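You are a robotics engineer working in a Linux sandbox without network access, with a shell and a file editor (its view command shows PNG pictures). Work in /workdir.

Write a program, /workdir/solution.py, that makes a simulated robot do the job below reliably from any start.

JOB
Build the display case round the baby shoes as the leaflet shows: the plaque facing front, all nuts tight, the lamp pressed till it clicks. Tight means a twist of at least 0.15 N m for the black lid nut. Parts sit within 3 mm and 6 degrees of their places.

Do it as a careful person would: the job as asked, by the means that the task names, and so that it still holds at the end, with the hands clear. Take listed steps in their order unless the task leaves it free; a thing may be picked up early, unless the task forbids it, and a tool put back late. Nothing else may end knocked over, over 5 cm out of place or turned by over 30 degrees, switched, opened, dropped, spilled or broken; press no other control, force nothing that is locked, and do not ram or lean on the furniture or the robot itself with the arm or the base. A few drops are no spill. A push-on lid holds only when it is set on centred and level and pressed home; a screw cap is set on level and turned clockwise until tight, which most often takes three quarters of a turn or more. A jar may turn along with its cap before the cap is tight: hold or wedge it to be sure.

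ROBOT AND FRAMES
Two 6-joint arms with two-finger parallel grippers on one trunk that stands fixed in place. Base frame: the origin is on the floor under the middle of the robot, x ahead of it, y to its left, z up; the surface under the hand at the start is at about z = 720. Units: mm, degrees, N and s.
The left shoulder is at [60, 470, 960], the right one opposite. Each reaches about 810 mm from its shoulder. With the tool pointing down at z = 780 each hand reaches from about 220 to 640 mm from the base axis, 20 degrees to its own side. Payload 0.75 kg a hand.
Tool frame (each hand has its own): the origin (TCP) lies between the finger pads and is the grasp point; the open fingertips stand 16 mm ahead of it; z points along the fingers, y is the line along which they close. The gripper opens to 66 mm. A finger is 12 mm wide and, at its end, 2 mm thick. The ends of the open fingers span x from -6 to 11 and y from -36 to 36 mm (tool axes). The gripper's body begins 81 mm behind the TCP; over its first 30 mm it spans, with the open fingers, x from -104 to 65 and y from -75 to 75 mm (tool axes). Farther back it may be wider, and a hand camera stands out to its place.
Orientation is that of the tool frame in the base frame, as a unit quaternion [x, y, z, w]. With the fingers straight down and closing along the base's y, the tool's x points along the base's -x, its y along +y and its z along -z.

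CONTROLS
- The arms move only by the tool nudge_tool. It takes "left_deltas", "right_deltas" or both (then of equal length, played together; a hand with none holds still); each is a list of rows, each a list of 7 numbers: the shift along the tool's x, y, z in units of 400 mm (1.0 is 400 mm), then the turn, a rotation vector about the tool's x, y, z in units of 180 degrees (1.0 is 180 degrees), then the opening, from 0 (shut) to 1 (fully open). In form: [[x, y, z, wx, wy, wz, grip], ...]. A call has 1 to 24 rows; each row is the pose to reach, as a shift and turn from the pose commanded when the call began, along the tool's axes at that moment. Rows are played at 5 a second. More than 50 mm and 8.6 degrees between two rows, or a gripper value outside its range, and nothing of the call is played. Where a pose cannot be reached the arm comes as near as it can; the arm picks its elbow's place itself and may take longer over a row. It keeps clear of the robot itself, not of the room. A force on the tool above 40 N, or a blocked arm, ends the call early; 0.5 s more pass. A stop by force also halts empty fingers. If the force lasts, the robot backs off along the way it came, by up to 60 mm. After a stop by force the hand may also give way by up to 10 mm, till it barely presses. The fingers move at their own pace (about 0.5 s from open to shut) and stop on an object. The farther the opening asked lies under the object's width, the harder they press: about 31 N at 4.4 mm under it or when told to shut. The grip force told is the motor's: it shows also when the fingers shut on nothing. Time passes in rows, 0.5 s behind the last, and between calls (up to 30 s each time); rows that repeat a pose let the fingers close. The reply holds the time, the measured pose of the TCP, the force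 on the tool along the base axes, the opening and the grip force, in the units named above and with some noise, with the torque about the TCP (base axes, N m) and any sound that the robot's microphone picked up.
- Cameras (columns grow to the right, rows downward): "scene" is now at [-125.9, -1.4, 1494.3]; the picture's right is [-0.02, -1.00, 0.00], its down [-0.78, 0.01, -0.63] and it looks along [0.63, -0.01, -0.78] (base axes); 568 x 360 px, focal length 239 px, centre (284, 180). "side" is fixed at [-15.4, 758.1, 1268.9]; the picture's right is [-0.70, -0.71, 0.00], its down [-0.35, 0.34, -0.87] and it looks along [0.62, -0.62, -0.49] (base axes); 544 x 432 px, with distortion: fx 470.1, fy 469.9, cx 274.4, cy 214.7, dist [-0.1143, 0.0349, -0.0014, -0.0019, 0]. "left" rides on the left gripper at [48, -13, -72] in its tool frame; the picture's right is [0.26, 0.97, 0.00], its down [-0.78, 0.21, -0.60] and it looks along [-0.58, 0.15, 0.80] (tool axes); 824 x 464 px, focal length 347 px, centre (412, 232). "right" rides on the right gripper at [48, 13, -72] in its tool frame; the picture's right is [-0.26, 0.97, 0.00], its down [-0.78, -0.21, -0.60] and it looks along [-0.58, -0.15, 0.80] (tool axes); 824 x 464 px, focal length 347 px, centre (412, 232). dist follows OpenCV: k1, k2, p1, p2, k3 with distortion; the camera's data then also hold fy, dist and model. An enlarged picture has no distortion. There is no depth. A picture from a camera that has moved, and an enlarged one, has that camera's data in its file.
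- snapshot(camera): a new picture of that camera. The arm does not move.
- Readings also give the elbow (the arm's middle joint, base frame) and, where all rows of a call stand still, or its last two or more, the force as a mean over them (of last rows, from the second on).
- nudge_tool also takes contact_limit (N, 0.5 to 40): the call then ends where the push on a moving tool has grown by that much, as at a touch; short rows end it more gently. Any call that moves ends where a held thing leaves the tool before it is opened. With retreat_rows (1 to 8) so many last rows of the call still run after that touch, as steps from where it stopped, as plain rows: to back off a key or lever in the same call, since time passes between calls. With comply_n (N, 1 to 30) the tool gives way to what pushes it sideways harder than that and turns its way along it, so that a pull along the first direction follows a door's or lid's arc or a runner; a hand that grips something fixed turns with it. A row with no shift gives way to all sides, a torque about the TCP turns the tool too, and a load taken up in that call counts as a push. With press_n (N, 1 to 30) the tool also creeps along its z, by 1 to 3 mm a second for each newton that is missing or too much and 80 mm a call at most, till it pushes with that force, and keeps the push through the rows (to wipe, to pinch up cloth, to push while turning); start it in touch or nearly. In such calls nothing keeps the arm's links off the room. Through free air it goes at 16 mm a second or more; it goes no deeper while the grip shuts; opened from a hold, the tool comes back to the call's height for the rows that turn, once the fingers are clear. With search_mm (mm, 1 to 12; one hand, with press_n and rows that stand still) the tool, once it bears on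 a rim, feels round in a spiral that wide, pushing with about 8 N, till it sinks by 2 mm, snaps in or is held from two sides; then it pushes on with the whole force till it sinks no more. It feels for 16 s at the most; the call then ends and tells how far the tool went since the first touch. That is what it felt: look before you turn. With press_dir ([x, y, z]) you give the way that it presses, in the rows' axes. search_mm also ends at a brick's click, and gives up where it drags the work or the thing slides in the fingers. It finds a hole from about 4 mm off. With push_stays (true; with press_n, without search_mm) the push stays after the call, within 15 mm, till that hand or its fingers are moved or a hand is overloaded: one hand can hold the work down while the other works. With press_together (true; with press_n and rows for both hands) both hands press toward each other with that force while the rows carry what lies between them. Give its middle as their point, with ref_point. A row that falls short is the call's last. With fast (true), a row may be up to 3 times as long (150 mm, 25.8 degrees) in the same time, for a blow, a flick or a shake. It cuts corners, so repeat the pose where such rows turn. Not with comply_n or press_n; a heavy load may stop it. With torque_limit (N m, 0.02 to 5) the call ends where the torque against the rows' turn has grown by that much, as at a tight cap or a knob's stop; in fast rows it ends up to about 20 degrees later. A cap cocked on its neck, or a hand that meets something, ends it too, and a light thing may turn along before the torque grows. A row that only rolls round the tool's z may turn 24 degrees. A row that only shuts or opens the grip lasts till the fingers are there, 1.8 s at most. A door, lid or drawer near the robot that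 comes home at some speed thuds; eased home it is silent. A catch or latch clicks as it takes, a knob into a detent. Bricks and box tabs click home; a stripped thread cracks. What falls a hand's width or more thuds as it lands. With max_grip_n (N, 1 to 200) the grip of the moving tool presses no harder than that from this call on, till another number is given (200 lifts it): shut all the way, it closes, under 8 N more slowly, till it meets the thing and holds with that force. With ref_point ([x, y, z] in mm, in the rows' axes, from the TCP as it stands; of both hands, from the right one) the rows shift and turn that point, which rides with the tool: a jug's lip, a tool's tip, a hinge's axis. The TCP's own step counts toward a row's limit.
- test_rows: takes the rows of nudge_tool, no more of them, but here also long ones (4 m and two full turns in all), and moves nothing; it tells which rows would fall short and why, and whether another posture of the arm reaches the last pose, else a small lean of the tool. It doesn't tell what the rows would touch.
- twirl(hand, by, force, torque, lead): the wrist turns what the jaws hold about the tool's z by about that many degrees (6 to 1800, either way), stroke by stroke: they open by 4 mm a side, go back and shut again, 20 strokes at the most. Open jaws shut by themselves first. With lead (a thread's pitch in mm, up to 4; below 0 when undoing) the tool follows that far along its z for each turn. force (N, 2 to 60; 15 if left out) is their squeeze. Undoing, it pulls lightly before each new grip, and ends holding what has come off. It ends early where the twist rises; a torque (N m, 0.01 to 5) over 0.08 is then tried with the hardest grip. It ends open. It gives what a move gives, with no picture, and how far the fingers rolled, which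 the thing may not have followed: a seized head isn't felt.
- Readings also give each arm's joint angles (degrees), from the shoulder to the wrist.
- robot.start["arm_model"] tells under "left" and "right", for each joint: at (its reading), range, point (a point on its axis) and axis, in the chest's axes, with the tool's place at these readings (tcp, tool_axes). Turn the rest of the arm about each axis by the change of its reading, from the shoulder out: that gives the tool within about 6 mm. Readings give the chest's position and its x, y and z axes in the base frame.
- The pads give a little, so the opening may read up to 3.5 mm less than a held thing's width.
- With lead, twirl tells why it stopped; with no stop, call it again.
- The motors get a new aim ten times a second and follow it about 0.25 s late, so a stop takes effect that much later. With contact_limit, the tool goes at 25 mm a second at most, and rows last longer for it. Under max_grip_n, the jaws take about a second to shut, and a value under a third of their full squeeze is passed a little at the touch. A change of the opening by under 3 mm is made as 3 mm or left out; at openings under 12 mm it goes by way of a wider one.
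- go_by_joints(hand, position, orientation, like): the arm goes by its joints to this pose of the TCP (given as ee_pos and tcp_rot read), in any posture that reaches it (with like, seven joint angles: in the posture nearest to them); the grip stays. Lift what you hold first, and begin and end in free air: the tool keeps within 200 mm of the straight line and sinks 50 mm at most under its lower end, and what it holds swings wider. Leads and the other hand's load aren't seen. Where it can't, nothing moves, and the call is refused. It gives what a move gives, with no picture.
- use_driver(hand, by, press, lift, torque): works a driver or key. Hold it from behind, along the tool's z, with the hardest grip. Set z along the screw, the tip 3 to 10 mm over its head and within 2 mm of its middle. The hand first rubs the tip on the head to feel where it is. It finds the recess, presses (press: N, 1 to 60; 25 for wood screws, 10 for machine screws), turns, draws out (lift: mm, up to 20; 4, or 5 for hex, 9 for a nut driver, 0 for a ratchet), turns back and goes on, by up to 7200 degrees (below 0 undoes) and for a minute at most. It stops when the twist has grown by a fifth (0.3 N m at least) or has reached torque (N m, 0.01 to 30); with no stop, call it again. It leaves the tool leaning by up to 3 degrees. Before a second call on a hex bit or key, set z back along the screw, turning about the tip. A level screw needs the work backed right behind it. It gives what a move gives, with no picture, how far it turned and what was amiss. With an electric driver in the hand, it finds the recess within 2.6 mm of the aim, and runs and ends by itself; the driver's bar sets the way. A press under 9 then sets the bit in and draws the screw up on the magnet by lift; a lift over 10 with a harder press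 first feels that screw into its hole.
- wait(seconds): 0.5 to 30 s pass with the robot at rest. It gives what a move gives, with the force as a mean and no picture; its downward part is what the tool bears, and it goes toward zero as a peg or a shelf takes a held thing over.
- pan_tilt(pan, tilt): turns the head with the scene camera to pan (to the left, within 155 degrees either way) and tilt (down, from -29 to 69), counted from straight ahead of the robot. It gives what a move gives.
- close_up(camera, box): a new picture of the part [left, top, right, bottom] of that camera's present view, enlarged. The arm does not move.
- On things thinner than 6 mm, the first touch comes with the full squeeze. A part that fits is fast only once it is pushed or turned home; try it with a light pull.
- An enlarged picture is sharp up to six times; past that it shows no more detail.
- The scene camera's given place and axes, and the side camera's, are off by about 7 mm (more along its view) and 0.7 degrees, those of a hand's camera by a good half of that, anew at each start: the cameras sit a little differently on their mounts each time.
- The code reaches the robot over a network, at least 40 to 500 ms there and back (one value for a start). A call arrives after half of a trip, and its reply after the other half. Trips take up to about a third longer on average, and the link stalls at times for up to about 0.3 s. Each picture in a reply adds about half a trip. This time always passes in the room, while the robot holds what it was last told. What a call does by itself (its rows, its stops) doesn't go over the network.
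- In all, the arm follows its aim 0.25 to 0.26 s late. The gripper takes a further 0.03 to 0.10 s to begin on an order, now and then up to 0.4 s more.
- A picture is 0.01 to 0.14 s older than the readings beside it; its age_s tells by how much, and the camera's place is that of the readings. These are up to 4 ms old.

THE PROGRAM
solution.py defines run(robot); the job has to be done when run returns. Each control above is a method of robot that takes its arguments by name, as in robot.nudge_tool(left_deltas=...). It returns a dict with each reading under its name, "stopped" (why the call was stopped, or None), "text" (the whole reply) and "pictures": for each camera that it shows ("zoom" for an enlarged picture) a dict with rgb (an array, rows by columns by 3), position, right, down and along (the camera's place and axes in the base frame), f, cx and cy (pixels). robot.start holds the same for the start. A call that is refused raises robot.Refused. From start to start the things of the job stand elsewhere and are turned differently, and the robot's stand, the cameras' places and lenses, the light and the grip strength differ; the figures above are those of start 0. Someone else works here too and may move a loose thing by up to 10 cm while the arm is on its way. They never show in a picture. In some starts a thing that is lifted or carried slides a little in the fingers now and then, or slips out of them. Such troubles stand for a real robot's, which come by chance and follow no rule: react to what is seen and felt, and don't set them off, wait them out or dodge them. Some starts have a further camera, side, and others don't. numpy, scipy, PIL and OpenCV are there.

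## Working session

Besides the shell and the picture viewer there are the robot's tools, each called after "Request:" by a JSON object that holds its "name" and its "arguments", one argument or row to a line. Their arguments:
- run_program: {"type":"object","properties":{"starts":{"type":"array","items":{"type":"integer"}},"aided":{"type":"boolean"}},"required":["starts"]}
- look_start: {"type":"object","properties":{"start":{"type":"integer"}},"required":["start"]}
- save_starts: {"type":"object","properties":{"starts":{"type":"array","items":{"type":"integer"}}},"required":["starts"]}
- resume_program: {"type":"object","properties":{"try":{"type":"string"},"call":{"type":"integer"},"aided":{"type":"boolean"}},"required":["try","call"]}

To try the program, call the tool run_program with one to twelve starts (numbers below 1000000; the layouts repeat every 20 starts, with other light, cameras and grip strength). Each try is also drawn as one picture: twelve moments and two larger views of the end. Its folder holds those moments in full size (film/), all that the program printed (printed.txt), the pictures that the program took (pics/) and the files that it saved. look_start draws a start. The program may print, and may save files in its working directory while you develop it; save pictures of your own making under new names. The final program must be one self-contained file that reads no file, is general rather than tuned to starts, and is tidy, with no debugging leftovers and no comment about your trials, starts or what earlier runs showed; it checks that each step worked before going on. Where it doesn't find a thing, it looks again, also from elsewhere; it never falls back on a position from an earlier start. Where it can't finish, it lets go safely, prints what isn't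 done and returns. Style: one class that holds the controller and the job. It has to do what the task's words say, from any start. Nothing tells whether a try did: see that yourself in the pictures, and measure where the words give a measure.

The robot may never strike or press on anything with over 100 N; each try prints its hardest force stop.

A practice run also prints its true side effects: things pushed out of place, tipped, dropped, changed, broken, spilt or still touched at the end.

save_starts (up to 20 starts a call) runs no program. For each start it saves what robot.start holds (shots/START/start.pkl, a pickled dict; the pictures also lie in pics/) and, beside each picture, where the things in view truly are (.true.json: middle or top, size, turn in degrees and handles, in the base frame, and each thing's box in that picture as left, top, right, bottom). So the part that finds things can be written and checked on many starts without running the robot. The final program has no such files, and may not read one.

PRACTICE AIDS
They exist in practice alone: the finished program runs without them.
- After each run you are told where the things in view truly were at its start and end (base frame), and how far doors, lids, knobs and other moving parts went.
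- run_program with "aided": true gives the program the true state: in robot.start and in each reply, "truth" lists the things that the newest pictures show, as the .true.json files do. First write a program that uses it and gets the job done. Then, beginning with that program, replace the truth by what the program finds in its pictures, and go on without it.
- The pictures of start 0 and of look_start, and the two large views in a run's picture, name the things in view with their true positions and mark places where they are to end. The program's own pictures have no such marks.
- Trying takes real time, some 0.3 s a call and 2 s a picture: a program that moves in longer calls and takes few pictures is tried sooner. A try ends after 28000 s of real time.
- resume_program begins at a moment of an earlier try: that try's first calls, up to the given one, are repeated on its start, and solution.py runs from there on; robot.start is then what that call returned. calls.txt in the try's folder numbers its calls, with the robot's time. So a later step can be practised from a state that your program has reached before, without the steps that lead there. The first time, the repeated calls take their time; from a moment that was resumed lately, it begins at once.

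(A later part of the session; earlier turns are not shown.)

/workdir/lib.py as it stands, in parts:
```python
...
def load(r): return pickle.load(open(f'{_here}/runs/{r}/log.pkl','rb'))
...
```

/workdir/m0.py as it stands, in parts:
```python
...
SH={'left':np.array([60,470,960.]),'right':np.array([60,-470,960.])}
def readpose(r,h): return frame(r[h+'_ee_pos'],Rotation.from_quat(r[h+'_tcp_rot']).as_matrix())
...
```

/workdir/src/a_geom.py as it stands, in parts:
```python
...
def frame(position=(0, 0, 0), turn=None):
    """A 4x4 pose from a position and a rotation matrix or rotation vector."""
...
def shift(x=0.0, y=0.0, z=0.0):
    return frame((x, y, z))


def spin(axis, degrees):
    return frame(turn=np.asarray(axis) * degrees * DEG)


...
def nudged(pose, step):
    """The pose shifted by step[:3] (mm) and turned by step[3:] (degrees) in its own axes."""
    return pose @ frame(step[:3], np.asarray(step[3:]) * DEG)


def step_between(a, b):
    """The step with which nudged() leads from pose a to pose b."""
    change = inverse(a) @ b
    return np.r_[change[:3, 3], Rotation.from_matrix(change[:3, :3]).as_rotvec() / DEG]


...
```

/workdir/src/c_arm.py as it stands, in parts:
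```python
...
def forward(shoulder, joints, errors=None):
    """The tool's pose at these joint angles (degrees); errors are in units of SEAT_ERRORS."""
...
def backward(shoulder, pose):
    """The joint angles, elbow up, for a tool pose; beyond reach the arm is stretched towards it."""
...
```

View /tmp/a.png

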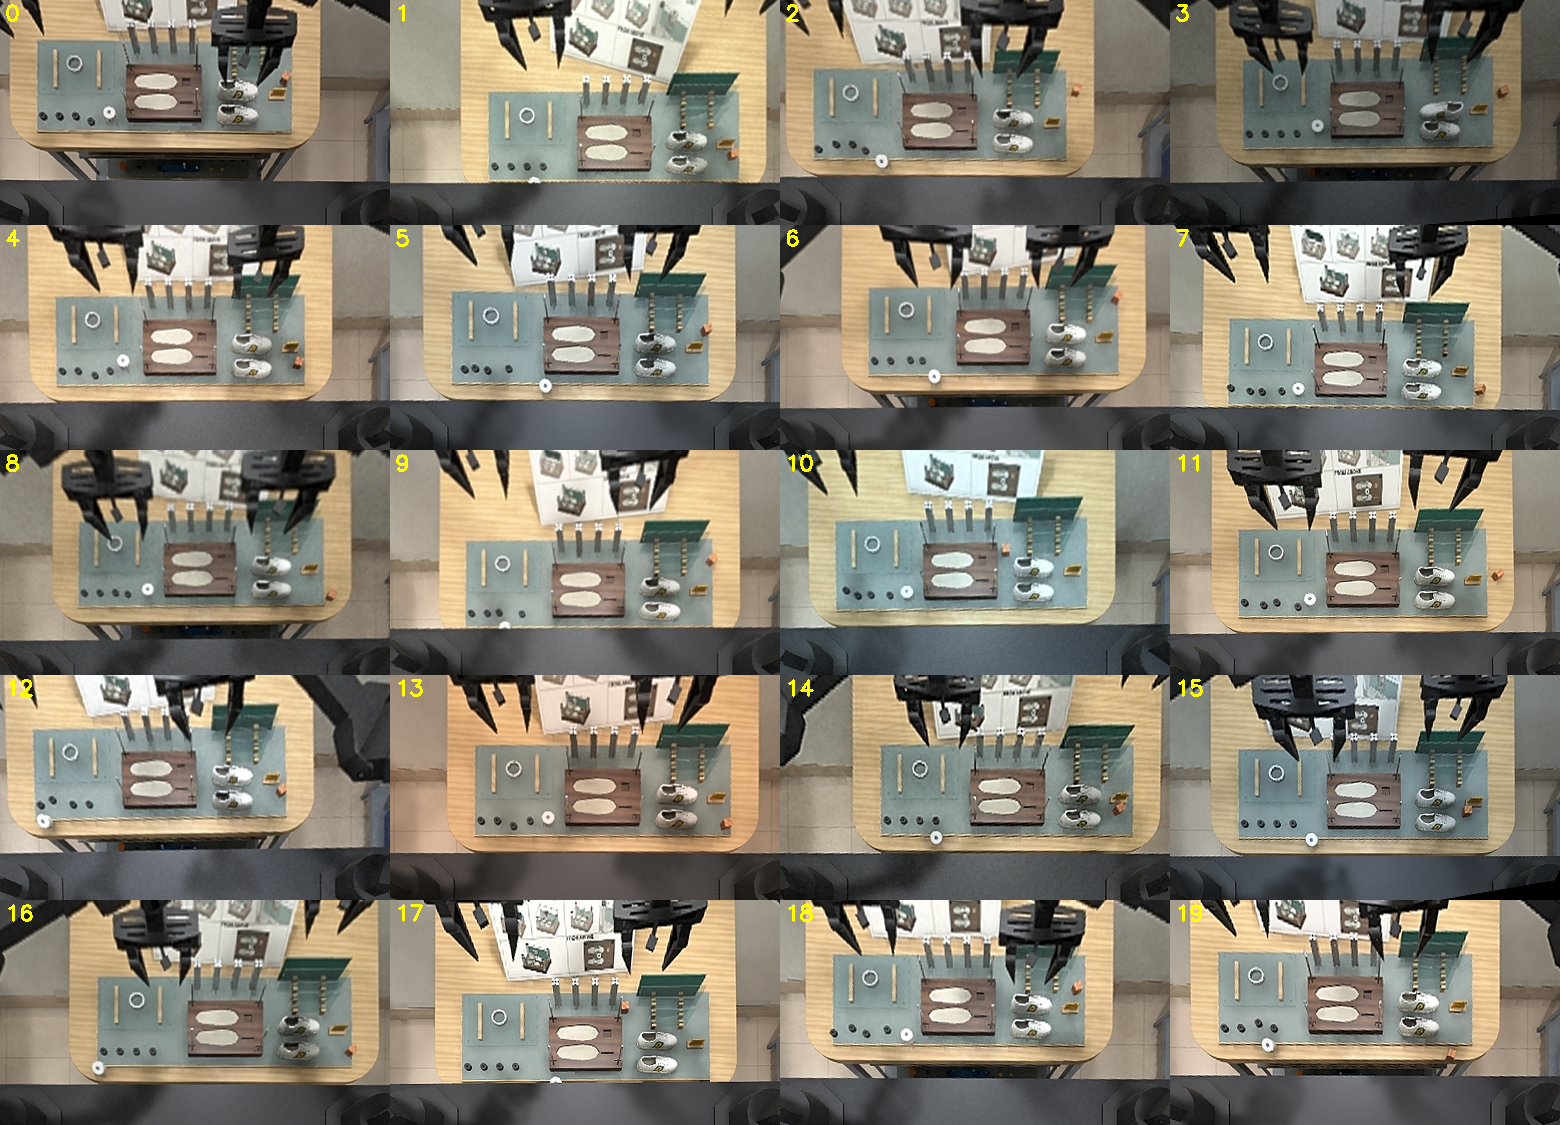

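View /tmp/b.png

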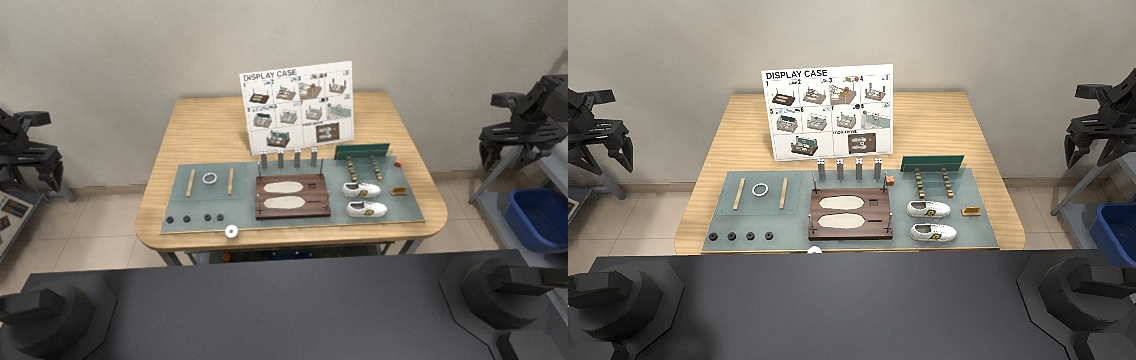

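```bash
cd /workdir && cat > t16.py <<'E'
from m0 import *
R=[]
for run in ['005_start17','005_start11','005_start15','005_start6','007_start17','008_start17','008_start11','003_start0','004_start17']:
    try: L=load(run)['log']
    except Exception as e: continue
    prev={}
    for l in L:
        h=l['hand']; a=backward(SH[h],frame(*l['cmd'])); q=backward(SH[h],readpose(l,h))
        if h in prev and np.abs(a-q).max()<3.5 and a[2]>25:
            dq=q-prev[h]; R.append((a,q-a,dq,run[:3]=='008'))
        prev[h]=q
A,E_,DQ,S=[np.array(c) for c in zip(*R)]
def feats(a):
    up=np.sin((a[:,1]+11.3)*DEG); fo=np.sin((a[:,1]+a[:,2])*DEG)
    s,c=np.sin((a[:,1]+a[:,2])*DEG),np.cos((a[:,1]+a[:,2])*DEG)
    ha=s*np.cos(a[:,4]*DEG)+c*np.sin(a[:,4]*DEG)*np.cos(a[:,3]*DEG)
    return up,fo,ha
up,fo,ha=feats(A)
for j in range(6):
    ok=(np.abs(DQ[:,j])>1.5)|(S&(np.abs(DQ[:,j])>.2)); d=np.sign(DQ[:,j])
    for name,F in(('full',np.c_[np.ones(len(A)),up,fo,ha,-d,-d*up]),('small',np.c_[[up+fo*1.0+.3*ha,fo+.3*ha,ha][[2,0,1,2,2,2][j]],-d])):
        c=np.linalg.lstsq(F[ok],E_[ok,j],rcond=None)[0]; print(j,name,ok.sum(),c,(E_[ok,j]-F[ok]@c).std().round(2))
E
python3 t16.py
```

```text
0 full 486 [ 0.19 -0.02 -0.18 -0.03  0.23 -0.03] 0.14
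0 small 486 [-0.03  0.22] 0.14
1 full 440 [-0.68  0.89  1.26  0.13  0.48  0.31] 0.29
1 small 440 [0.65 0.61] 0.31
2 full 526 [ 0.04 -0.02  0.64  0.12  0.64 -0.5 ] 0.38
2 small 526 [0.63 0.37] 0.4
3 full 478 [ 0.42  0.02 -0.46  0.05  0.15 -0.04] 0.2
3 small 478 [0.03 0.13] 0.2
4 full 559 [-0.06 -0.07  0.09  0.24  0.18 -0.25] 0.27
4 small 559 [0.23 0.05] 0.27
5 full 542 [-0.24 -0.    0.28 -0.07  0.32 -0.1 ] 0.28
5 small 542 [-0.02  0.26] 0.28
```

```bash
cd /workdir && cat > build.py <<'E'
import glob,sys
tail=sys.argv[1:] 
src=''.join(open(f).read() for f in sorted(glob.glob('src/[a-z]_*.py')))
for t in tail: src+='\n\n'+open(t).read()
open('solution.py','w').write(src); compile(src,'solution.py','exec'); print(len(src.splitlines()),'lines')
E
mkdir -p dev && cat > dev/ctl.py <<'E'
import pickle
BAND=np.array([.24,.65,.42,.13,.08,.24])
def sag(q):
    up,fo=np.sin((q[1]+11.3)*DEG),np.sin((q[1]+q[2])*DEG)
    ha=fo*np.cos(q[4]*DEG)+np.cos((q[1]+q[2])*DEG)*np.sin(q[4]*DEG)*np.cos(q[3]*DEG)
    return np.array([0,.65*(up+fo+.3*ha),.63*(fo+.3*ha),0,.23*ha,0])
DOWN=spin(Y,180)
def run(robot):
    SH={'left':np.array([60,470,960.]),'right':np.array([60,-470,960.])}
    out=dict(start=dict(robot.start),shots=[],log=[],probe=[])
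    def rp(r,h): return frame(r[h+'_ee_pos'],Rotation.from_quat(r[h+'_tcp_rot']).as_matrix())
    A={}
    def jump(h,T):
        r=robot.go_by_joints(hand=h,position=T[:3,3].tolist(),orientation=Rotation.from_matrix(T[:3,:3]).as_quat().tolist())
        A[h]=Record(cmd=T,q=backward(SH[h],rp(r,h)),trim=np.zeros((2,6)),T=rp(r,h))
    def park(h): jump(h,shift(300,520 if h=='left' else -520,1020)@DOWN)
    for h in SH: park(h)
    robot.pan_tilt(pan=0,tilt=52)
    def shot(c,box=None):
        r=robot.snapshot(camera=c) if box is None else robot.close_up(camera=c,box=box)
        p=list(r['pictures'].values())[0]; out['shots'].append(dict(p,cam=c,box=box)); out['truth']=out.get('truth') or r.get('truth'); return p
    p=shot('scene'); z=1000/p['f']; w,hh=568/z,360/z
    def proj(P):
        d=np.array(P)-p['position']; k=d@p['along']; return np.array([p['f']*(d@p['right'])/k+p['cx'],p['f']*(d@p['down'])/k+p['cy']])
    u=np.array([proj(P) for P in([230,640,720],[230,-640,720],[720,0,810])]); lo,hi=u.min(0),u.max(0)
    for cy in np.linspace(lo[1]+hh/2,hi[1]-hh/2,int(np.ceil((hi[1]-lo[1])/hh))):
        for cx in np.linspace(lo[0]+w/2,hi[0]-w/2,int(np.ceil((hi[0]-lo[0])/w))):
            shot('scene',[float(cx-w/2),float(cy-hh/2),float(cx+w/2),float(cy+hh/2)])
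    def step(h,targets,V,learn=True):
        a=A[h]; rows=[]; prev=a.q
        for T in targets:
            q=backward(SH[h],T); d=np.clip((q-prev)/V['eps'],-1,1); prev=q; w=np.array([(1-d)/2,(1+d)/2])
            aim=forward(SH[h],q-sag(q)+d*BAND*V['band']-(a.trim*w).sum(0))
            rows.append(list(step_between(a.cmd,aim)/[400,400,400,180,180,180])+[.5])
        r=robot.nudge_tool(**{h+'_deltas':rows}); a.cmd=aim; a.T=rp(r,h); a.q=backward(SH[h],a.T)
        if learn: a.trim+=V['gain']*(a.q-q)*(V['share']+(1-V['share'])*w)
    rng=np.random.default_rng(int(abs(robot.start['left_ee_pos'][0]*10)))
    Vs=[dict(gain=.6,share=.5,eps=.04,band=1,float=0),dict(gain=.6,share=.5,eps=.04,band=1,float=.4),dict(gain=.4,share=.8,eps=.1,band=.9,float=.4),dict(gain=.7,share=1,eps=.3,band=.8,float=.4)]
    for n in range(4):
        h=['left','right'][n%2]; s=1 if h=='left' else -1
        while True:
            P=np.array([rng.uniform(300,480),s*rng.uniform(-30,300),rng.uniform(900,920)])
            T=frame(P)@spin(Z,np.degrees(np.arctan2(P[1]-SH[h][1],P[0]-60))+rng.uniform(-40,40))@spin(Y,-rng.choice([0,0,15,30]))@DOWN
            if backward(SH[h],T)[2]>32: break
        for v,V in enumerate(Vs):
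            jump(h,shift(rng.uniform(-25,0),rng.uniform(-20,20),60)@T); a=A[h]
            step(h,[shift(z=z)@T for z in (45,32,22,16)],V)
            for k,zz in enumerate([14,12,10,8,6,4,2,0,0,0,0,0,0]):
                G=shift(z=zz)@T@(shift(.8,-.8) if k>=10 else np.eye(4)); e=step_between(G,a.T); e[:3]=0; e[3:]=np.clip(e[3:],-V['float'],V['float'])*[1,1,.3]
                step(h,[nudged(G,e)],V)
                hd=spin(Z,a.q[0])[:3,:3]
                out['log'].append((n,v,k,*(hd.T@(a.T[:3,3]-G[:3,3])),*(hd.T@Rotation.from_matrix(a.T[:3,:3]@G[:3,:3].T).as_rotvec()/DEG)))
        shot(h); park(h)
    pickle.dump(out,open('log.pkl','wb'))
E
python3 build.py dev/ctl.py
```

```text
365 lines
```

Request:
{"name": "run_program", "arguments": {
  "starts": [100,101,102,103,107,109,110,112,113,114,116,119],
  "aided": true
}}

```text
start 100: the program crashed; ended at 169 s after 197 calls; force stops 0; side effects: none; picture: runs/010_start100/film.png
truly, at the start (base frame, mm): baby shoe middle [503.0, -135.0, 754.0], turned -90.0 degrees; baby shoe middle [425.0, -135.0, 754.0], turned -90.0 degrees; cedar cube middle [548.0, -289.0, 742.0], turned 58.0 degrees; brass plaque middle [498.0, -265.0, 746.0], turned -90.0 degrees; grooved corner post middle [645.0, 190.0, 771.0], turned -90.0 degrees; grooved corner post middle [645.0, 130.0, 771.0], turned -90.0 degrees; grooved corner post middle [645.0, 70.0, 771.0], turned -90.0 degrees; grooved corner post middle [645.0, 10.0, 771.0], turned -90.0 degrees; green back panel middle [668.0, -170.0, 768.0], turned -90.0 degrees; long clear pane middle [633.0, -170.0, 768.0], turned -90.0 degrees; short clear pane middle [598.0, -170.0, 768.0], turned -90.0 degrees; short clear pane middle [563.0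, -170.0, 768.0], turned -90.0 degrees; clear case lid middle [578.0, 380.0, 751.0], turned -90.0 degrees; black lid nut middle [428.0, 492.0, 736.0], turned -90.0 degrees; black lid nut middle [428.0, 439.0, 736.0], turned -90.0 degrees; black lid nut middle [428.0, 386.0, 736.0], turned -90.0 degrees
truly, at the end (base frame, mm): baby shoe middle [503.0, -135.0, 754.0], turned -90.0 degrees; baby shoe middle [425.0, -135.0, 754.0], turned -90.0 degrees; cedar cube middle [548.0, -289.0, 742.0], turned 58.0 degrees; brass plaque middle [498.0, -265.0, 746.0], turned -90.0 degrees; grooved corner post middle [645.0, 190.0, 771.0], turned -90.0 degrees; grooved corner post middle [645.0, 130.0, 771.0], turned -90.0 degrees; grooved corner post middle [645.0, 70.0, 771.0], turned -90.0 degrees; grooved corner post middle [645.0, 10.0, 771.0], turned -90.0 degrees; green back panel middle [668.0, -170.0, 768.0], turned -90.0 degrees; long clear pane middle [633.0, -170.0, 768.0], turned -90.0 degrees; short clear pane middle [598.0, -170.0, 768.0], turned -90.0 degrees; short clear pane middle [563.0, -170.0, 768.0], turned -90.0 degrees; clear case lid middle [578.0, 380.0, 751.0], turned -90.0 degrees; black lid nut middle [428.0, 492.0, 736.0], turned -90.0 degrees; black lid nut middle [428.0, 439.0, 736.0], turned -90.0 degrees; black lid nut middle [428.0, 386.0, 736.0], turned -90.0 degrees
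Traceback (most recent call last):
  File "solution.py", line 357, in run
    jump(h,shift(rng.uniform(-25,0),rng.uniform(-20,20),60)@T); a=A[h]
    ~~~~^^^^^^^^^^^^^^^^^^^^^^^^^^^^^^^^^^^^^^^^^^^^^^^^^^^^^^
  File "solution.py", line 325, in jump
    r=robot.go_by_joints(hand=h,position=T[:3,3].tolist(),orientation=Rotation.from_matrix(T[:3,:3]).as_quat().tolist())
Refused: it found no way there; nothing moved

start 101: the program ran to its end; ended at 298 s after 258 calls; force stops 0; side effects: none; picture: runs/010_start101/film.png
truly, at the start (base frame, mm): baby shoe middle [353.0, -335.0, 754.0], turned -90.0 degrees; baby shoe middle [275.0, -335.0, 754.0], turned -90.0 degrees; cedar cube middle [312.0, -487.0, 742.0], turned -80.0 degrees; brass plaque middle [348.0, -465.0, 746.0], turned -90.0 degrees; grooved corner post middle [495.0, -10.0, 771.0], turned -90.0 degrees; grooved corner post middle [495.0, -70.0, 771.0], turned -90.0 degrees; grooved corner post middle [495.0, -130.0, 771.0], turned -90.0 degrees; grooved corner post middle [495.0, -190.0, 771.0], turned -90.0 degrees; green back panel middle [518.0, -370.0, 768.0], turned -90.0 degrees; long clear pane middle [483.0, -370.0, 768.0], turned -90.0 degrees; short clear pane middle [448.0, -370.0, 768.0], turned -90.0 degrees; short clear pane middle [413.0, -370.0, 768.0], turned -90.0 degrees; clear case lid middle [428.0, 180.0, 751.0], turned -90.0 degrees; black lid nut middle [278.0, 292.0, 736.0], turned -90.0 degrees; black lid nut middle [278.0, 239.0, 736.0], turned -90.0 degrees; black lid nut middle [278.0, 186.0, 736.0], turned -90.0 degrees
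truly, at the end (base frame, mm): baby shoe middle [353.0, -335.0, 754.0], turned -90.0 degrees; baby shoe middle [275.0, -335.0, 754.0], turned -90.0 degrees; cedar cube middle [312.0, -487.0, 742.0], turned -80.0 degrees; brass plaque middle [348.0, -465.0, 746.0], turned -90.0 degrees; grooved corner post middle [495.0, -10.0, 771.0], turned -90.0 degrees; grooved corner post middle [495.0, -70.0, 771.0], turned -90.0 degrees; grooved corner post middle [495.0, -130.0, 771.0], turned -90.0 degrees; grooved corner post middle [495.0, -190.0, 771.0], turned -90.0 degrees; green back panel middle [518.0, -370.0, 768.0], turned -90.0 degrees; long clear pane middle [483.0, -370.0, 768.0], turned -90.0 degrees; short clear pane middle [448.0, -370.0, 768.0], turned -90.0 degrees; short clear pane middle [413.0, -370.0, 768.0], turned -90.0 degrees; clear case lid middle [428.0, 180.0, 751.0], turned -90.0 degrees; black lid nut middle [278.0, 292.0, 736.0], turned -90.0 degrees; black lid nut middle [278.0, 239.0, 736.0], turned -90.0 degrees; black lid nut middle [278.0, 186.0, 736.0], turned -90.0 degrees

start 102: the program ran to its end; ended at 318 s after 258 calls; force stops 0; side effects: none; picture: runs/010_start102/film.png
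truly, at the start (base frame, mm): baby shoe middle [403.0, -135.0, 754.0], turned -90.0 degrees; baby shoe middle [325.0, -135.0, 754.0], turned -90.0 degrees; cedar cube middle [512.0, -348.0, 732.0], turned -161.0 degrees; brass plaque middle [398.0, -265.0, 746.0], turned -90.0 degrees; grooved corner post middle [545.0, 190.0, 771.0], turned -90.0 degrees; grooved corner post middle [545.0, 130.0, 771.0], turned -90.0 degrees; grooved corner post middle [545.0, 70.0, 771.0], turned -90.0 degrees; grooved corner post middle [545.0, 10.0, 771.0], turned -90.0 degrees; green back panel middle [568.0, -170.0, 768.0], turned -90.0 degrees; long clear pane middle [533.0, -170.0, 768.0], turned -90.0 degrees; short clear pane middle [498.0, -170.0, 768.0], turned -90.0 degrees; short clear pane middle [463.0, -170.0, 768.0], turned -90.0 degrees; clear case lid middle [478.0, 380.0, 751.0], turned -90.0 degrees; black lid nut middle [312.0, 496.0, 736.0], turned -107.0 degrees; black lid nut middle [328.0, 439.0, 736.0], turned -90.0 degrees; black lid nut middle [328.0, 386.0, 736.0], turned -90.0 degrees
truly, at the end (base frame, mm): baby shoe middle [403.0, -135.0, 754.0], turned -90.0 degrees; baby shoe middle [325.0, -135.0, 754.0], turned -90.0 degrees; cedar cube middle [512.0, -348.0, 732.0], turned -161.0 degrees; brass plaque middle [398.0, -265.0, 746.0], turned -90.0 degrees; grooved corner post middle [545.0, 190.0, 771.0], turned -90.0 degrees; grooved corner post middle [545.0, 130.0, 771.0], turned -90.0 degrees; grooved corner post middle [545.0, 70.0, 771.0], turned -90.0 degrees; grooved corner post middle [545.0, 10.0, 771.0], turned -90.0 degrees; green back panel middle [568.0, -170.0, 768.0], turned -90.0 degrees; long clear pane middle [533.0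, -170.0, 768.0], turned -90.0 degrees; short clear pane middle [498.0, -170.0, 768.0], turned -90.0 degrees; short clear pane middle [463.0, -170.0, 768.0], turned -90.0 degrees; clear case lid middle [478.0, 380.0, 751.0], turned -90.0 degrees; black lid nut middle [312.0, 496.0, 736.0], turned -107.0 degrees; black lid nut middle [328.0, 439.0, 736.0], turned -90.0 degrees; black lid nut middle [328.0, 386.0, 736.0], turned -90.0 degrees

start 103: the program ran to its end; ended at 320 s after 258 calls; force stops 0; side effects: none; picture: runs/010_start103/film.png
truly, at the start (base frame, mm): baby shoe middle [437.0, -237.0, 754.0], turned 88.0 degrees; baby shoe middle [375.0, -235.0, 754.0], turned -90.0 degrees; cedar cube middle [510.0, -446.0, 732.0], turned 17.0 degrees; brass plaque middle [448.0, -365.0, 746.0], turned -90.0 degrees; grooved corner post middle [595.0, 90.0, 771.0], turned -90.0 degrees; grooved corner post middle [595.0, 30.0, 771.0], turned -90.0 degrees; grooved corner post middle [595.0, -30.0, 771.0], turned -90.0 degrees; grooved corner post middle [595.0, -90.0, 771.0], turned -90.0 degrees; green back panel middle [618.0, -270.0, 768.0], turned -90.0 degrees; long clear pane middle [583.0, -270.0, 768.0], turned -90.0 degrees; short clear pane middle [548.0, -270.0, 768.0], turned -90.0 degrees; short clear pane middle [513.0, -270.0, 768.0], turned -90.0 degrees; clear case lid middle [528.0, 280.0, 751.0], turned -90.0 degrees; black lid nut middle [378.0, 392.0, 736.0], turned -90.0 degrees; black lid nut middle [378.0, 339.0, 736.0], turned -90.0 degrees; black lid nut middle [378.0, 286.0, 736.0], turned -90.0 degrees
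truly, at the end (base frame, mm): baby shoe middle [437.0, -237.0, 754.0], turned 88.0 degrees; baby shoe middle [375.0, -235.0, 754.0], turned -90.0 degrees; cedar cube middle [510.0, -446.0, 732.0], turned 17.0 degrees; brass plaque middle [448.0, -365.0, 746.0], turned -90.0 degrees; grooved corner post middle [595.0, 90.0, 771.0], turned -90.0 degrees; grooved corner post middle [595.0, 30.0, 771.0], turned -90.0 degrees; grooved corner post middle [595.0, -30.0, 771.0], turned -90.0 degrees; grooved corner post middle [595.0, -90.0, 771.0], turned -90.0 degrees; green back panel middle [618.0, -270.0, 768.0], turned -90.0 degrees; long clear pane middle [583.0, -270.0, 768.0], turned -90.0 degrees; short clear pane middle [548.0, -270.0, 768.0], turned -90.0 degrees; short clear pane middle [513.0, -270.0, 768.0], turned -90.0 degrees; clear case lid middle [528.0, 280.0, 751.0], turned -90.0 degrees; black lid nut middle [378.0, 392.0, 736.0], turned -90.0 degrees; black lid nut middle [378.0, 339.0, 736.0], turned -90.0 degrees; black lid nut middle [378.0, 286.0, 736.0], turned -90.0 degrees

start 107: the program ran to its end; ended at 240 s after 258 calls; force stops 0; side effects: none; picture: runs/010_start107/film.png
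truly, at the start (base frame, mm): baby shoe middle [353.0, -185.0, 754.0], turned -90.0 degrees; baby shoe middle [275.0, -185.0, 754.0], turned -90.0 degrees; cedar cube middle [290.0, -386.0, 736.0], turned 158.0 degrees; brass plaque middle [348.0, -315.0, 746.0], turned -90.0 degrees; grooved corner post middle [495.0, 140.0, 771.0], turned -90.0 degrees; grooved corner post middle [495.0, 80.0, 771.0], turned -90.0 degrees; grooved corner post middle [495.0, 20.0, 771.0], turned -90.0 degrees; grooved corner post middle [495.0, -40.0, 771.0], turned -90.0 degrees; green back panel middle [518.0, -220.0, 768.0], turned -90.0 degrees; long clear pane middle [483.0, -220.0, 768.0], turned -90.0 degrees; short clear pane middle [448.0, -220.0, 768.0], turned -90.0 degrees; short clear pane middle [413.0, -220.0, 768.0], turned -90.0 degrees; clear case lid middle [428.0, 330.0, 751.0], turned -90.0 degrees; black lid nut middle [288.0, 454.0, 736.0], turned 76.0 degrees; black lid nut middle [278.0, 389.0, 736.0], turned -90.0 degrees; black lid nut middle [276.0, 349.0, 736.0], turned 57.0 degrees
truly, at the end (base frame, mm): baby shoe middle [353.0, -185.0, 754.0], turned -90.0 degrees; baby shoe middle [275.0, -185.0, 754.0], turned -90.0 degrees; cedar cube middle [290.0, -386.0, 736.0], turned 158.0 degrees; brass plaque middle [348.0, -315.0, 746.0], turned -90.0 degrees; grooved corner post middle [495.0, 140.0, 771.0], turned -90.0 degrees; grooved corner post middle [495.0, 80.0, 771.0], turned -90.0 degrees; grooved corner post middle [495.0, 20.0, 771.0], turned -90.0 degrees; grooved corner post middle [495.0, -40.0, 771.0], turned -90.0 degrees; green back panel middle [518.0, -220.0, 768.0], turned -90.0 degrees; long clear pane middle [483.0, -220.0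, 768.0], turned -90.0 degrees; short clear pane middle [448.0, -220.0, 768.0], turned -90.0 degrees; short clear pane middle [413.0, -220.0, 768.0], turned -90.0 degrees; clear case lid middle [428.0, 330.0, 751.0], turned -90.0 degrees; black lid nut middle [288.0, 454.0, 736.0], turned 76.0 degrees; black lid nut middle [278.0, 389.0, 736.0], turned -90.0 degrees; black lid nut middle [276.0, 349.0, 736.0], turned 57.0 degrees

start 109: the program ran to its end; ended at 233 s after 258 calls; force stops 0; side effects: none; picture: runs/010_start109/film.png
truly, at the start (base frame, mm): baby shoe middle [353.0, -235.0, 754.0], turned -90.0 degrees; baby shoe middle [275.0, -235.0, 754.0], turned -90.0 degrees; cedar cube middle [448.0, -407.0, 742.0], turned -135.0 degrees; brass plaque middle [348.0, -365.0, 746.0], turned -90.0 degrees; grooved corner post middle [495.0, 90.0, 771.0], turned -90.0 degrees; grooved corner post middle [495.0, 30.0, 771.0], turned -90.0 degrees; grooved corner post middle [495.0, -30.0, 771.0], turned -90.0 degrees; grooved corner post middle [495.0, -90.0, 771.0], turned -90.0 degrees; green back panel middle [518.0, -270.0, 768.0], turned -90.0 degrees; long clear pane middle [483.0, -270.0, 768.0], turned -90.0 degrees; short clear pane middle [448.0, -270.0, 768.0], turned -90.0 degrees; short clear pane middle [413.0, -270.0, 768.0], turned -90.0 degrees; clear case lid middle [428.0, 280.0, 751.0], turned -90.0 degrees; black lid nut middle [278.0, 392.0, 736.0], turned -90.0 degrees; black lid nut middle [278.0, 339.0, 736.0], turned -90.0 degrees; black lid nut middle [280.0, 299.0, 736.0], turned -177.0 degrees
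truly, at the end (base frame, mm): baby shoe middle [353.0, -235.0, 754.0], turned -90.0 degrees; baby shoe middle [275.0, -235.0, 754.0], turned -90.0 degrees; cedar cube middle [448.0, -407.0, 742.0], turned -135.0 degrees; brass plaque middle [348.0, -365.0, 746.0], turned -90.0 degrees; grooved corner post middle [495.0, 90.0, 771.0], turned -90.0 degrees; grooved corner post middle [495.0, 30.0, 771.0], turned -90.0 degrees; grooved corner post middle [495.0, -30.0, 771.0], turned -90.0 degrees; grooved corner post middle [495.0, -90.0, 771.0], turned -90.0 degrees; green back panel middle [518.0, -270.0, 768.0], turned -90.0 degrees; long clear pane middle [483.0, -270.0, 768.0], turned -90.0 degrees; short clear pane middle [448.0, -270.0, 768.0], turned -90.0 degrees; short clear pane middle [413.0, -270.0, 768.0], turned -90.0 degrees; clear case lid middle [428.0, 280.0, 751.0], turned -90.0 degrees; black lid nut middle [278.0, 392.0, 736.0], turned -90.0 degrees; black lid nut middle [278.0, 339.0, 736.0], turned -90.0 degrees; black lid nut middle [280.0, 299.0, 736.0], turned -177.0 degrees

start 110: the program crashed; ended at 239 s after 227 calls; force stops 0; side effects: none; picture: runs/010_start110/film.png
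truly, at the start (base frame, mm): baby shoe middle [403.0, -185.0, 754.0], turned -90.0 degrees; baby shoe middle [325.0, -185.0, 754.0], turned -90.0 degrees; cedar cube middle [464.0, -97.0, 742.0], turned -174.0 degrees; brass plaque middle [398.0, -315.0, 746.0], turned -90.0 degrees; grooved corner post middle [545.0, 140.0, 771.0], turned -90.0 degrees; grooved corner post middle [545.0, 80.0, 771.0], turned -90.0 degrees; grooved corner post middle [545.0, 20.0, 771.0], turned -90.0 degrees; grooved corner post middle [545.0, -40.0, 771.0], turned -90.0 degrees; green back panel middle [568.0, -220.0, 768.0], turned -90.0 degrees; long clear pane middle [533.0, -220.0, 768.0], turned -90.0 degrees; short clear pane middle [498.0, -220.0, 768.0], turned -90.0 degrees; short clear pane middle [463.0, -220.0, 768.0], turned -90.0 degrees; clear case lid middle [478.0, 330.0, 751.0], turned -90.0 degrees; black lid nut middle [346.0, 428.0, 736.0], turned -22.0 degrees; black lid nut middle [328.0, 389.0, 736.0], turned -90.0 degrees; black lid nut middle [330.0, 346.0, 736.0], turned -11.0 degrees
truly, at the end (base frame, mm): baby shoe middle [403.0, -185.0, 754.0], turned -90.0 degrees; baby shoe middle [325.0, -185.0, 754.0], turned -90.0 degrees; cedar cube middle [464.0, -97.0, 742.0], turned -174.0 degrees; brass plaque middle [398.0, -315.0, 746.0], turned -90.0 degrees; grooved corner post middle [545.0, 140.0, 771.0], turned -90.0 degrees; grooved corner post middle [545.0, 80.0, 771.0], turned -90.0 degrees; grooved corner post middle [545.0, 20.0, 771.0], turned -90.0 degrees; grooved corner post middle [545.0, -40.0, 771.0], turned -90.0 degrees; green back panel middle [568.0, -220.0, 768.0], turned -90.0 degrees; long clear pane middle [533.0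, -220.0, 768.0], turned -90.0 degrees; short clear pane middle [498.0, -220.0, 768.0], turned -90.0 degrees; short clear pane middle [463.0, -220.0, 768.0], turned -90.0 degrees; clear case lid middle [478.0, 330.0, 751.0], turned -90.0 degrees; black lid nut middle [346.0, 428.0, 736.0], turned -22.0 degrees; black lid nut middle [328.0, 389.0, 736.0], turned -90.0 degrees; black lid nut middle [330.0, 346.0, 736.0], turned -11.0 degrees
Traceback (most recent call last):
  File "solution.py", line 357, in run
    jump(h,shift(rng.uniform(-25,0),rng.uniform(-20,20),60)@T); a=A[h]
    ~~~~^^^^^^^^^^^^^^^^^^^^^^^^^^^^^^^^^^^^^^^^^^^^^^^^^^^^^^
  File "solution.py", line 325, in jump
    r=robot.go_by_joints(hand=h,position=T[:3,3].tolist(),orientation=Rotation.from_matrix(T[:3,:3]).as_quat().tolist())
Refused: it found no way there; nothing moved

start 112: the program ran to its end; ended at 285 s after 258 calls; force stops 0; side effects: none; picture: runs/010_start112/film.png
truly, at the start (base frame, mm): baby shoe middle [453.0, -135.0, 754.0], turned -90.0 degrees; baby shoe middle [375.0, -135.0, 754.0], turned -90.0 degrees; cedar cube middle [407.0, -296.0, 742.0], turned 34.0 degrees; brass plaque middle [448.0, -265.0, 746.0], turned -90.0 degrees; grooved corner post middle [595.0, 190.0, 771.0], turned -90.0 degrees; grooved corner post middle [595.0, 130.0, 771.0], turned -90.0 degrees; grooved corner post middle [595.0, 70.0, 771.0], turned -90.0 degrees; grooved corner post middle [595.0, 10.0, 771.0], turned -90.0 degrees; green back panel middle [618.0, -170.0, 768.0], turned -90.0 degrees; long clear pane middle [583.0, -170.0, 768.0], turned -90.0 degrees; short clear pane middle [548.0, -170.0, 768.0], turned -90.0 degrees; short clear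 pane middle [513.0, -170.0, 768.0], turned -90.0 degrees; clear case lid middle [528.0, 380.0, 751.0], turned -90.0 degrees; black lid nut middle [378.0, 492.0, 736.0], turned -90.0 degrees; black lid nut middle [394.0, 453.0, 736.0], turned -144.0 degrees; black lid nut middle [378.0, 386.0, 736.0], turned -90.0 degrees
truly, at the end (base frame, mm): baby shoe middle [453.0, -135.0, 754.0], turned -90.0 degrees; baby shoe middle [375.0, -135.0, 754.0], turned -90.0 degrees; cedar cube middle [407.0, -296.0, 742.0], turned 34.0 degrees; brass plaque middle [448.0, -265.0, 746.0], turned -90.0 degrees; grooved corner post middle [595.0, 190.0, 771.0], turned -90.0 degrees; grooved corner post middle [595.0, 130.0, 771.0], turned -90.0 degrees; grooved corner post middle [595.0, 70.0, 771.0], turned -90.0 degrees; grooved corner post middle [595.0, 10.0, 771.0], turned -90.0 degrees; green back panel middle [618.0, -170.0, 768.0], turned -90.0 degrees; long clear pane middle [583.0, -170.0, 768.0], turned -90.0 degrees; short clear pane middle [548.0, -170.0, 768.0], turned -90.0 degrees; short clear pane middle [513.0, -170.0, 768.0], turned -90.0 degrees; clear case lid middle [528.0, 380.0, 751.0], turned -90.0 degrees; black lid nut middle [378.0, 492.0, 736.0], turned -90.0 degrees; black lid nut middle [394.0, 453.0, 736.0], turned -144.0 degrees; black lid nut middle [378.0, 386.0, 736.0], turned -90.0 degrees

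start 113: the program ran to its end; ended at 227 s after 258 calls; force stops 0; side effects: none; picture: runs/010_start113/film.png
truly, at the start (base frame, mm): baby shoe middle [403.0, -285.0, 754.0], turned -90.0 degrees; baby shoe middle [325.0, -285.0, 754.0], turned -90.0 degrees; cedar cube middle [313.0, -444.0, 742.0], turned 100.0 degrees; brass plaque middle [398.0, -415.0, 746.0], turned -90.0 degrees; grooved corner post middle [545.0, 40.0, 771.0], turned -90.0 degrees; grooved corner post middle [545.0, -20.0, 771.0], turned -90.0 degrees; grooved corner post middle [545.0, -80.0, 771.0], turned -90.0 degrees; grooved corner post middle [545.0, -140.0, 771.0], turned -90.0 degrees; green back panel middle [568.0, -320.0, 768.0], turned -90.0 degrees; long clear pane middle [533.0, -320.0, 768.0], turned -90.0 degrees; short clear pane middle [498.0, -320.0, 768.0], turned -90.0 degrees; short clear pane middle [463.0, -320.0, 768.0], turned -90.0 degrees; clear case lid middle [478.0, 230.0, 751.0], turned -90.0 degrees; black lid nut middle [328.0, 342.0, 736.0], turned -90.0 degrees; black lid nut middle [328.0, 289.0, 736.0], turned -90.0 degrees; black lid nut middle [311.0, 237.0, 736.0], turned -135.0 degrees
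truly, at the end (base frame, mm): baby shoe middle [403.0, -285.0, 754.0], turned -90.0 degrees; baby shoe middle [325.0, -285.0, 754.0], turned -90.0 degrees; cedar cube middle [313.0, -444.0, 742.0], turned 100.0 degrees; brass plaque middle [398.0, -415.0, 746.0], turned -90.0 degrees; grooved corner post middle [545.0, 40.0, 771.0], turned -90.0 degrees; grooved corner post middle [545.0, -20.0, 771.0], turned -90.0 degrees; grooved corner post middle [545.0, -80.0, 771.0], turned -90.0 degrees; grooved corner post middle [545.0, -140.0, 771.0], turned -90.0 degrees; green back panel middle [568.0, -320.0, 768.0], turned -90.0 degrees; long clear pane middle [533.0, -320.0, 768.0], turned -90.0 degrees; short clear pane middle [498.0, -320.0, 768.0], turned -90.0 degrees; short clear pane middle [463.0, -320.0, 768.0], turned -90.0 degrees; clear case lid middle [478.0, 230.0, 751.0], turned -90.0 degrees; black lid nut middle [328.0, 342.0, 736.0], turned -90.0 degrees; black lid nut middle [328.0, 289.0, 736.0], turned -90.0 degrees; black lid nut middle [311.0, 237.0, 736.0], turned -135.0 degrees

start 114: the program ran to its end; ended at 231 s after 258 calls; force stops 0; side effects: none; picture: runs/010_start114/film.png
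truly, at the start (base frame, mm): baby shoe middle [403.0, -335.0, 754.0], turned -90.0 degrees; baby shoe middle [325.0, -335.0, 754.0], turned -90.0 degrees; cedar cube middle [361.0, -462.0, 742.0], turned 31.0 degrees; brass plaque middle [398.0, -465.0, 746.0], turned -90.0 degrees; grooved corner post middle [545.0, -10.0, 771.0], turned -90.0 degrees; grooved corner post middle [545.0, -70.0, 771.0], turned -90.0 degrees; grooved corner post middle [545.0, -130.0, 771.0], turned -90.0 degrees; grooved corner post middle [545.0, -190.0, 771.0], turned -90.0 degrees; green back panel middle [568.0, -370.0, 768.0], turned -90.0 degrees; long clear pane middle [533.0, -370.0, 768.0], turned -90.0 degrees; short clear pane middle [498.0, -370.0, 768.0], turned -90.0 degrees; short clear pane middle [463.0, -370.0, 768.0], turned -90.0 degrees; clear case lid middle [478.0, 180.0, 751.0], turned -90.0 degrees; black lid nut middle [328.0, 292.0, 736.0], turned -90.0 degrees; black lid nut middle [328.0, 239.0, 736.0], turned -90.0 degrees; black lid nut middle [328.0, 186.0, 736.0], turned -90.0 degrees
truly, at the end (base frame, mm): baby shoe middle [403.0, -335.0, 754.0], turned -90.0 degrees; baby shoe middle [325.0, -335.0, 754.0], turned -90.0 degrees; cedar cube middle [361.0, -462.0, 742.0], turned 31.0 degrees; brass plaque middle [398.0, -465.0, 746.0], turned -90.0 degrees; grooved corner post middle [545.0, -10.0, 771.0], turned -90.0 degrees; grooved corner post middle [545.0, -70.0, 771.0], turned -90.0 degrees; grooved corner post middle [545.0, -130.0, 771.0], turned -90.0 degrees; grooved corner post middle [545.0, -190.0, 771.0], turned -90.0 degrees; green back panel middle [568.0, -370.0, 768.0], turned -90.0 degrees; long clear pane middle [533.0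, -370.0, 768.0], turned -90.0 degrees; short clear pane middle [498.0, -370.0, 768.0], turned -90.0 degrees; short clear pane middle [463.0, -370.0, 768.0], turned -90.0 degrees; clear case lid middle [478.0, 180.0, 751.0], turned -90.0 degrees; black lid nut middle [328.0, 292.0, 736.0], turned -90.0 degrees; black lid nut middle [328.0, 239.0, 736.0], turned -90.0 degrees; black lid nut middle [328.0, 186.0, 736.0], turned -90.0 degrees

start 116: the program ran to its end; ended at 217 s after 258 calls; force stops 0; side effects: none; picture: runs/010_start116/film.png
truly, at the start (base frame, mm): baby shoe middle [403.0, -335.0, 754.0], turned -90.0 degrees; baby shoe middle [325.0, -335.0, 754.0], turned -90.0 degrees; cedar cube middle [329.0, -506.0, 742.0], turned 45.0 degrees; brass plaque middle [398.0, -465.0, 746.0], turned -90.0 degrees; grooved corner post middle [545.0, -10.0, 771.0], turned -90.0 degrees; grooved corner post middle [545.0, -70.0, 771.0], turned -90.0 degrees; grooved corner post middle [545.0, -130.0, 771.0], turned -90.0 degrees; grooved corner post middle [545.0, -190.0, 771.0], turned -90.0 degrees; green back panel middle [568.0, -370.0, 768.0], turned -90.0 degrees; long clear pane middle [533.0, -370.0, 768.0], turned -90.0 degrees; short clear pane middle [498.0, -370.0, 768.0], turned -90.0 degrees; short clear pane middle [463.0, -370.0, 768.0], turned -90.0 degrees; clear case lid middle [478.0, 180.0, 751.0], turned -90.0 degrees; black lid nut middle [328.0, 292.0, 736.0], turned -90.0 degrees; black lid nut middle [328.0, 239.0, 736.0], turned -90.0 degrees; black lid nut middle [328.0, 186.0, 736.0], turned -90.0 degrees
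truly, at the end (base frame, mm): baby shoe middle [403.0, -335.0, 754.0], turned -90.0 degrees; baby shoe middle [325.0, -335.0, 754.0], turned -90.0 degrees; cedar cube middle [329.0, -506.0, 742.0], turned 45.0 degrees; brass plaque middle [398.0, -465.0, 746.0], turned -90.0 degrees; grooved corner post middle [545.0, -10.0, 771.0], turned -90.0 degrees; grooved corner post middle [545.0, -70.0, 771.0], turned -90.0 degrees; grooved corner post middle [545.0, -130.0, 771.0], turned -90.0 degrees; grooved corner post middle [545.0, -190.0, 771.0], turned -90.0 degrees; green back panel middle [568.0, -370.0, 768.0], turned -90.0 degrees; long clear pane middle [533.0, -370.0, 768.0], turned -90.0 degrees; short clear pane middle [498.0, -370.0, 768.0], turned -90.0 degrees; short clear pane middle [463.0, -370.0, 768.0], turned -90.0 degrees; clear case lid middle [478.0, 180.0, 751.0], turned -90.0 degrees; black lid nut middle [328.0, 292.0, 736.0], turned -90.0 degrees; black lid nut middle [328.0, 239.0, 736.0], turned -90.0 degrees; black lid nut middle [328.0, 186.0, 736.0], turned -90.0 degrees

start 119: the program ran to its end; ended at 269 s after 258 calls; force stops 0; side effects: none; picture: runs/010_start119/film.png
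truly, at the start (base frame, mm): baby shoe middle [453.0, -185.0, 754.0], turned -90.0 degrees; baby shoe middle [375.0, -185.0, 754.0], turned -90.0 degrees; cedar cube middle [296.0, -295.0, 732.0], turned 68.0 degrees; brass plaque middle [448.0, -315.0, 746.0], turned -90.0 degrees; grooved corner post middle [595.0, 140.0, 771.0], turned -90.0 degrees; grooved corner post middle [595.0, 80.0, 771.0], turned -90.0 degrees; grooved corner post middle [595.0, 20.0, 771.0], turned -90.0 degrees; grooved corner post middle [595.0, -40.0, 771.0], turned -90.0 degrees; green back panel middle [618.0, -220.0, 768.0], turned -90.0 degrees; long clear pane middle [583.0, -220.0, 768.0], turned -90.0 degrees; short clear pane middle [548.0, -220.0, 768.0], turned -90.0 degrees; short clear pane middle [513.0, -220.0, 768.0], turned -90.0 degrees; clear case lid middle [528.0, 330.0, 751.0], turned -90.0 degrees; black lid nut middle [378.0, 442.0, 736.0], turned -90.0 degrees; black lid nut middle [378.0, 389.0, 736.0], turned -90.0 degrees; black lid nut middle [395.0, 333.0, 736.0], turned 71.0 degrees
truly, at the end (base frame, mm): baby shoe middle [453.0, -185.0, 754.0], turned -90.0 degrees; baby shoe middle [375.0, -185.0, 754.0], turned -90.0 degrees; cedar cube middle [296.0, -295.0, 732.0], turned 68.0 degrees; brass plaque middle [448.0, -315.0, 746.0], turned -90.0 degrees; grooved corner post middle [595.0, 140.0, 771.0], turned -90.0 degrees; grooved corner post middle [595.0, 80.0, 771.0], turned -90.0 degrees; grooved corner post middle [595.0, 20.0, 771.0], turned -90.0 degrees; grooved corner post middle [595.0, -40.0, 771.0], turned -90.0 degrees; green back panel middle [618.0, -220.0, 768.0], turned -90.0 degrees; long clear pane middle [583.0, -220.0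, 768.0], turned -90.0 degrees; short clear pane middle [548.0, -220.0, 768.0], turned -90.0 degrees; short clear pane middle [513.0, -220.0, 768.0], turned -90.0 degrees; clear case lid middle [528.0, 330.0, 751.0], turned -90.0 degrees; black lid nut middle [378.0, 442.0, 736.0], turned -90.0 degrees; black lid nut middle [378.0, 389.0, 736.0], turned -90.0 degrees; black lid nut middle [395.0, 333.0, 736.0], turned 71.0 degrees
```

```bash
cd /workdir && cat > t17.py <<'E'
from m0 import *
L=np.array([l for f in glob.glob('runs/010_*/log.pkl') for l in pickle.load(open(f,'rb'))['log']])
for v in range(4):
    print('variant',v)
    for nm,c in(('rad',3),('tan',4),('z',5),('pitch',7),('yaw',8)):
        print(' ',nm,np.array([np.sqrt(np.mean(L[(L[:,1]==v)&(L[:,2]==k),c]**2)) for k in range(13)]))
E
python3 t17.py
```

```text
variant 0
  rad [0.43 0.53 0.54 0.53 0.51 0.6  0.49 0.66 0.66 0.54 0.6  0.57 0.55]
  tan [0.64 0.72 0.64 0.58 0.53 0.41 0.52 0.47 0.45 0.5  0.75 0.53 0.5 ]
  z [1.1  0.98 0.8  1.09 0.99 1.08 0.83 0.8  1.01 0.78 0.88 0.79 0.7 ]
  pitch [0.16 0.19 0.2  0.19 0.2  0.23 0.18 0.2  0.19 0.16 0.19 0.17 0.2 ]
  yaw [0.13 0.17 0.15 0.15 0.14 0.14 0.14 0.15 0.18 0.15 0.15 0.17 0.16]
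variant 1
  rad [0.44 0.42 0.57 0.48 0.51 0.58 0.59 0.5  0.59 0.67 0.7  0.57 0.78]
  tan [0.6  0.48 0.49 0.58 0.48 0.43 0.41 0.39 0.44 0.44 0.66 0.55 0.48]
  z [1.02 0.8  1.21 1.02 0.77 1.12 0.66 1.03 1.41 0.93 0.79 0.93 1.23]
  pitch [0.24 0.22 0.22 0.22 0.19 0.23 0.26 0.22 0.22 0.28 0.26 0.28 0.21]
  yaw [0.16 0.16 0.15 0.15 0.14 0.14 0.16 0.13 0.2  0.13 0.15 0.13 0.15]
variant 2
  rad [0.54 0.58 0.51 0.58 0.5  0.61 0.61 0.61 0.66 0.68 0.65 0.64 0.58]
  tan [0.67 0.55 0.42 0.41 0.4  0.47 0.43 0.45 0.45 0.46 0.69 0.64 0.49]
  z [1.05 0.95 0.82 0.77 0.86 0.75 0.93 1.16 1.34 1.34 1.12 0.99 0.92]
  pitch [0.23 0.24 0.26 0.25 0.26 0.25 0.24 0.29 0.28 0.3  0.29 0.25 0.25]
  yaw [0.14 0.14 0.12 0.13 0.15 0.16 0.14 0.15 0.19 0.17 0.16 0.18 0.17]
variant 3
  rad [0.61 0.64 0.65 0.67 0.73 0.81 0.78 0.92 0.71 0.85 0.88 0.83 0.72]
  tan [0.65 0.68 0.63 0.51 0.57 0.56 0.53 0.51 0.63 0.62 0.86 0.82 0.7 ]
  z [1.8  1.2  1.4  1.3  1.47 1.44 1.39 1.36 0.91 1.17 1.71 1.5  1.06]
  pitch [0.34 0.35 0.41 0.38 0.34 0.29 0.29 0.33 0.29 0.23 0.26 0.3  0.27]
  yaw [0.17 0.17 0.14 0.16 0.18 0.17 0.22 0.17 0.19 0.19 0.17 0.19 0.17]
```

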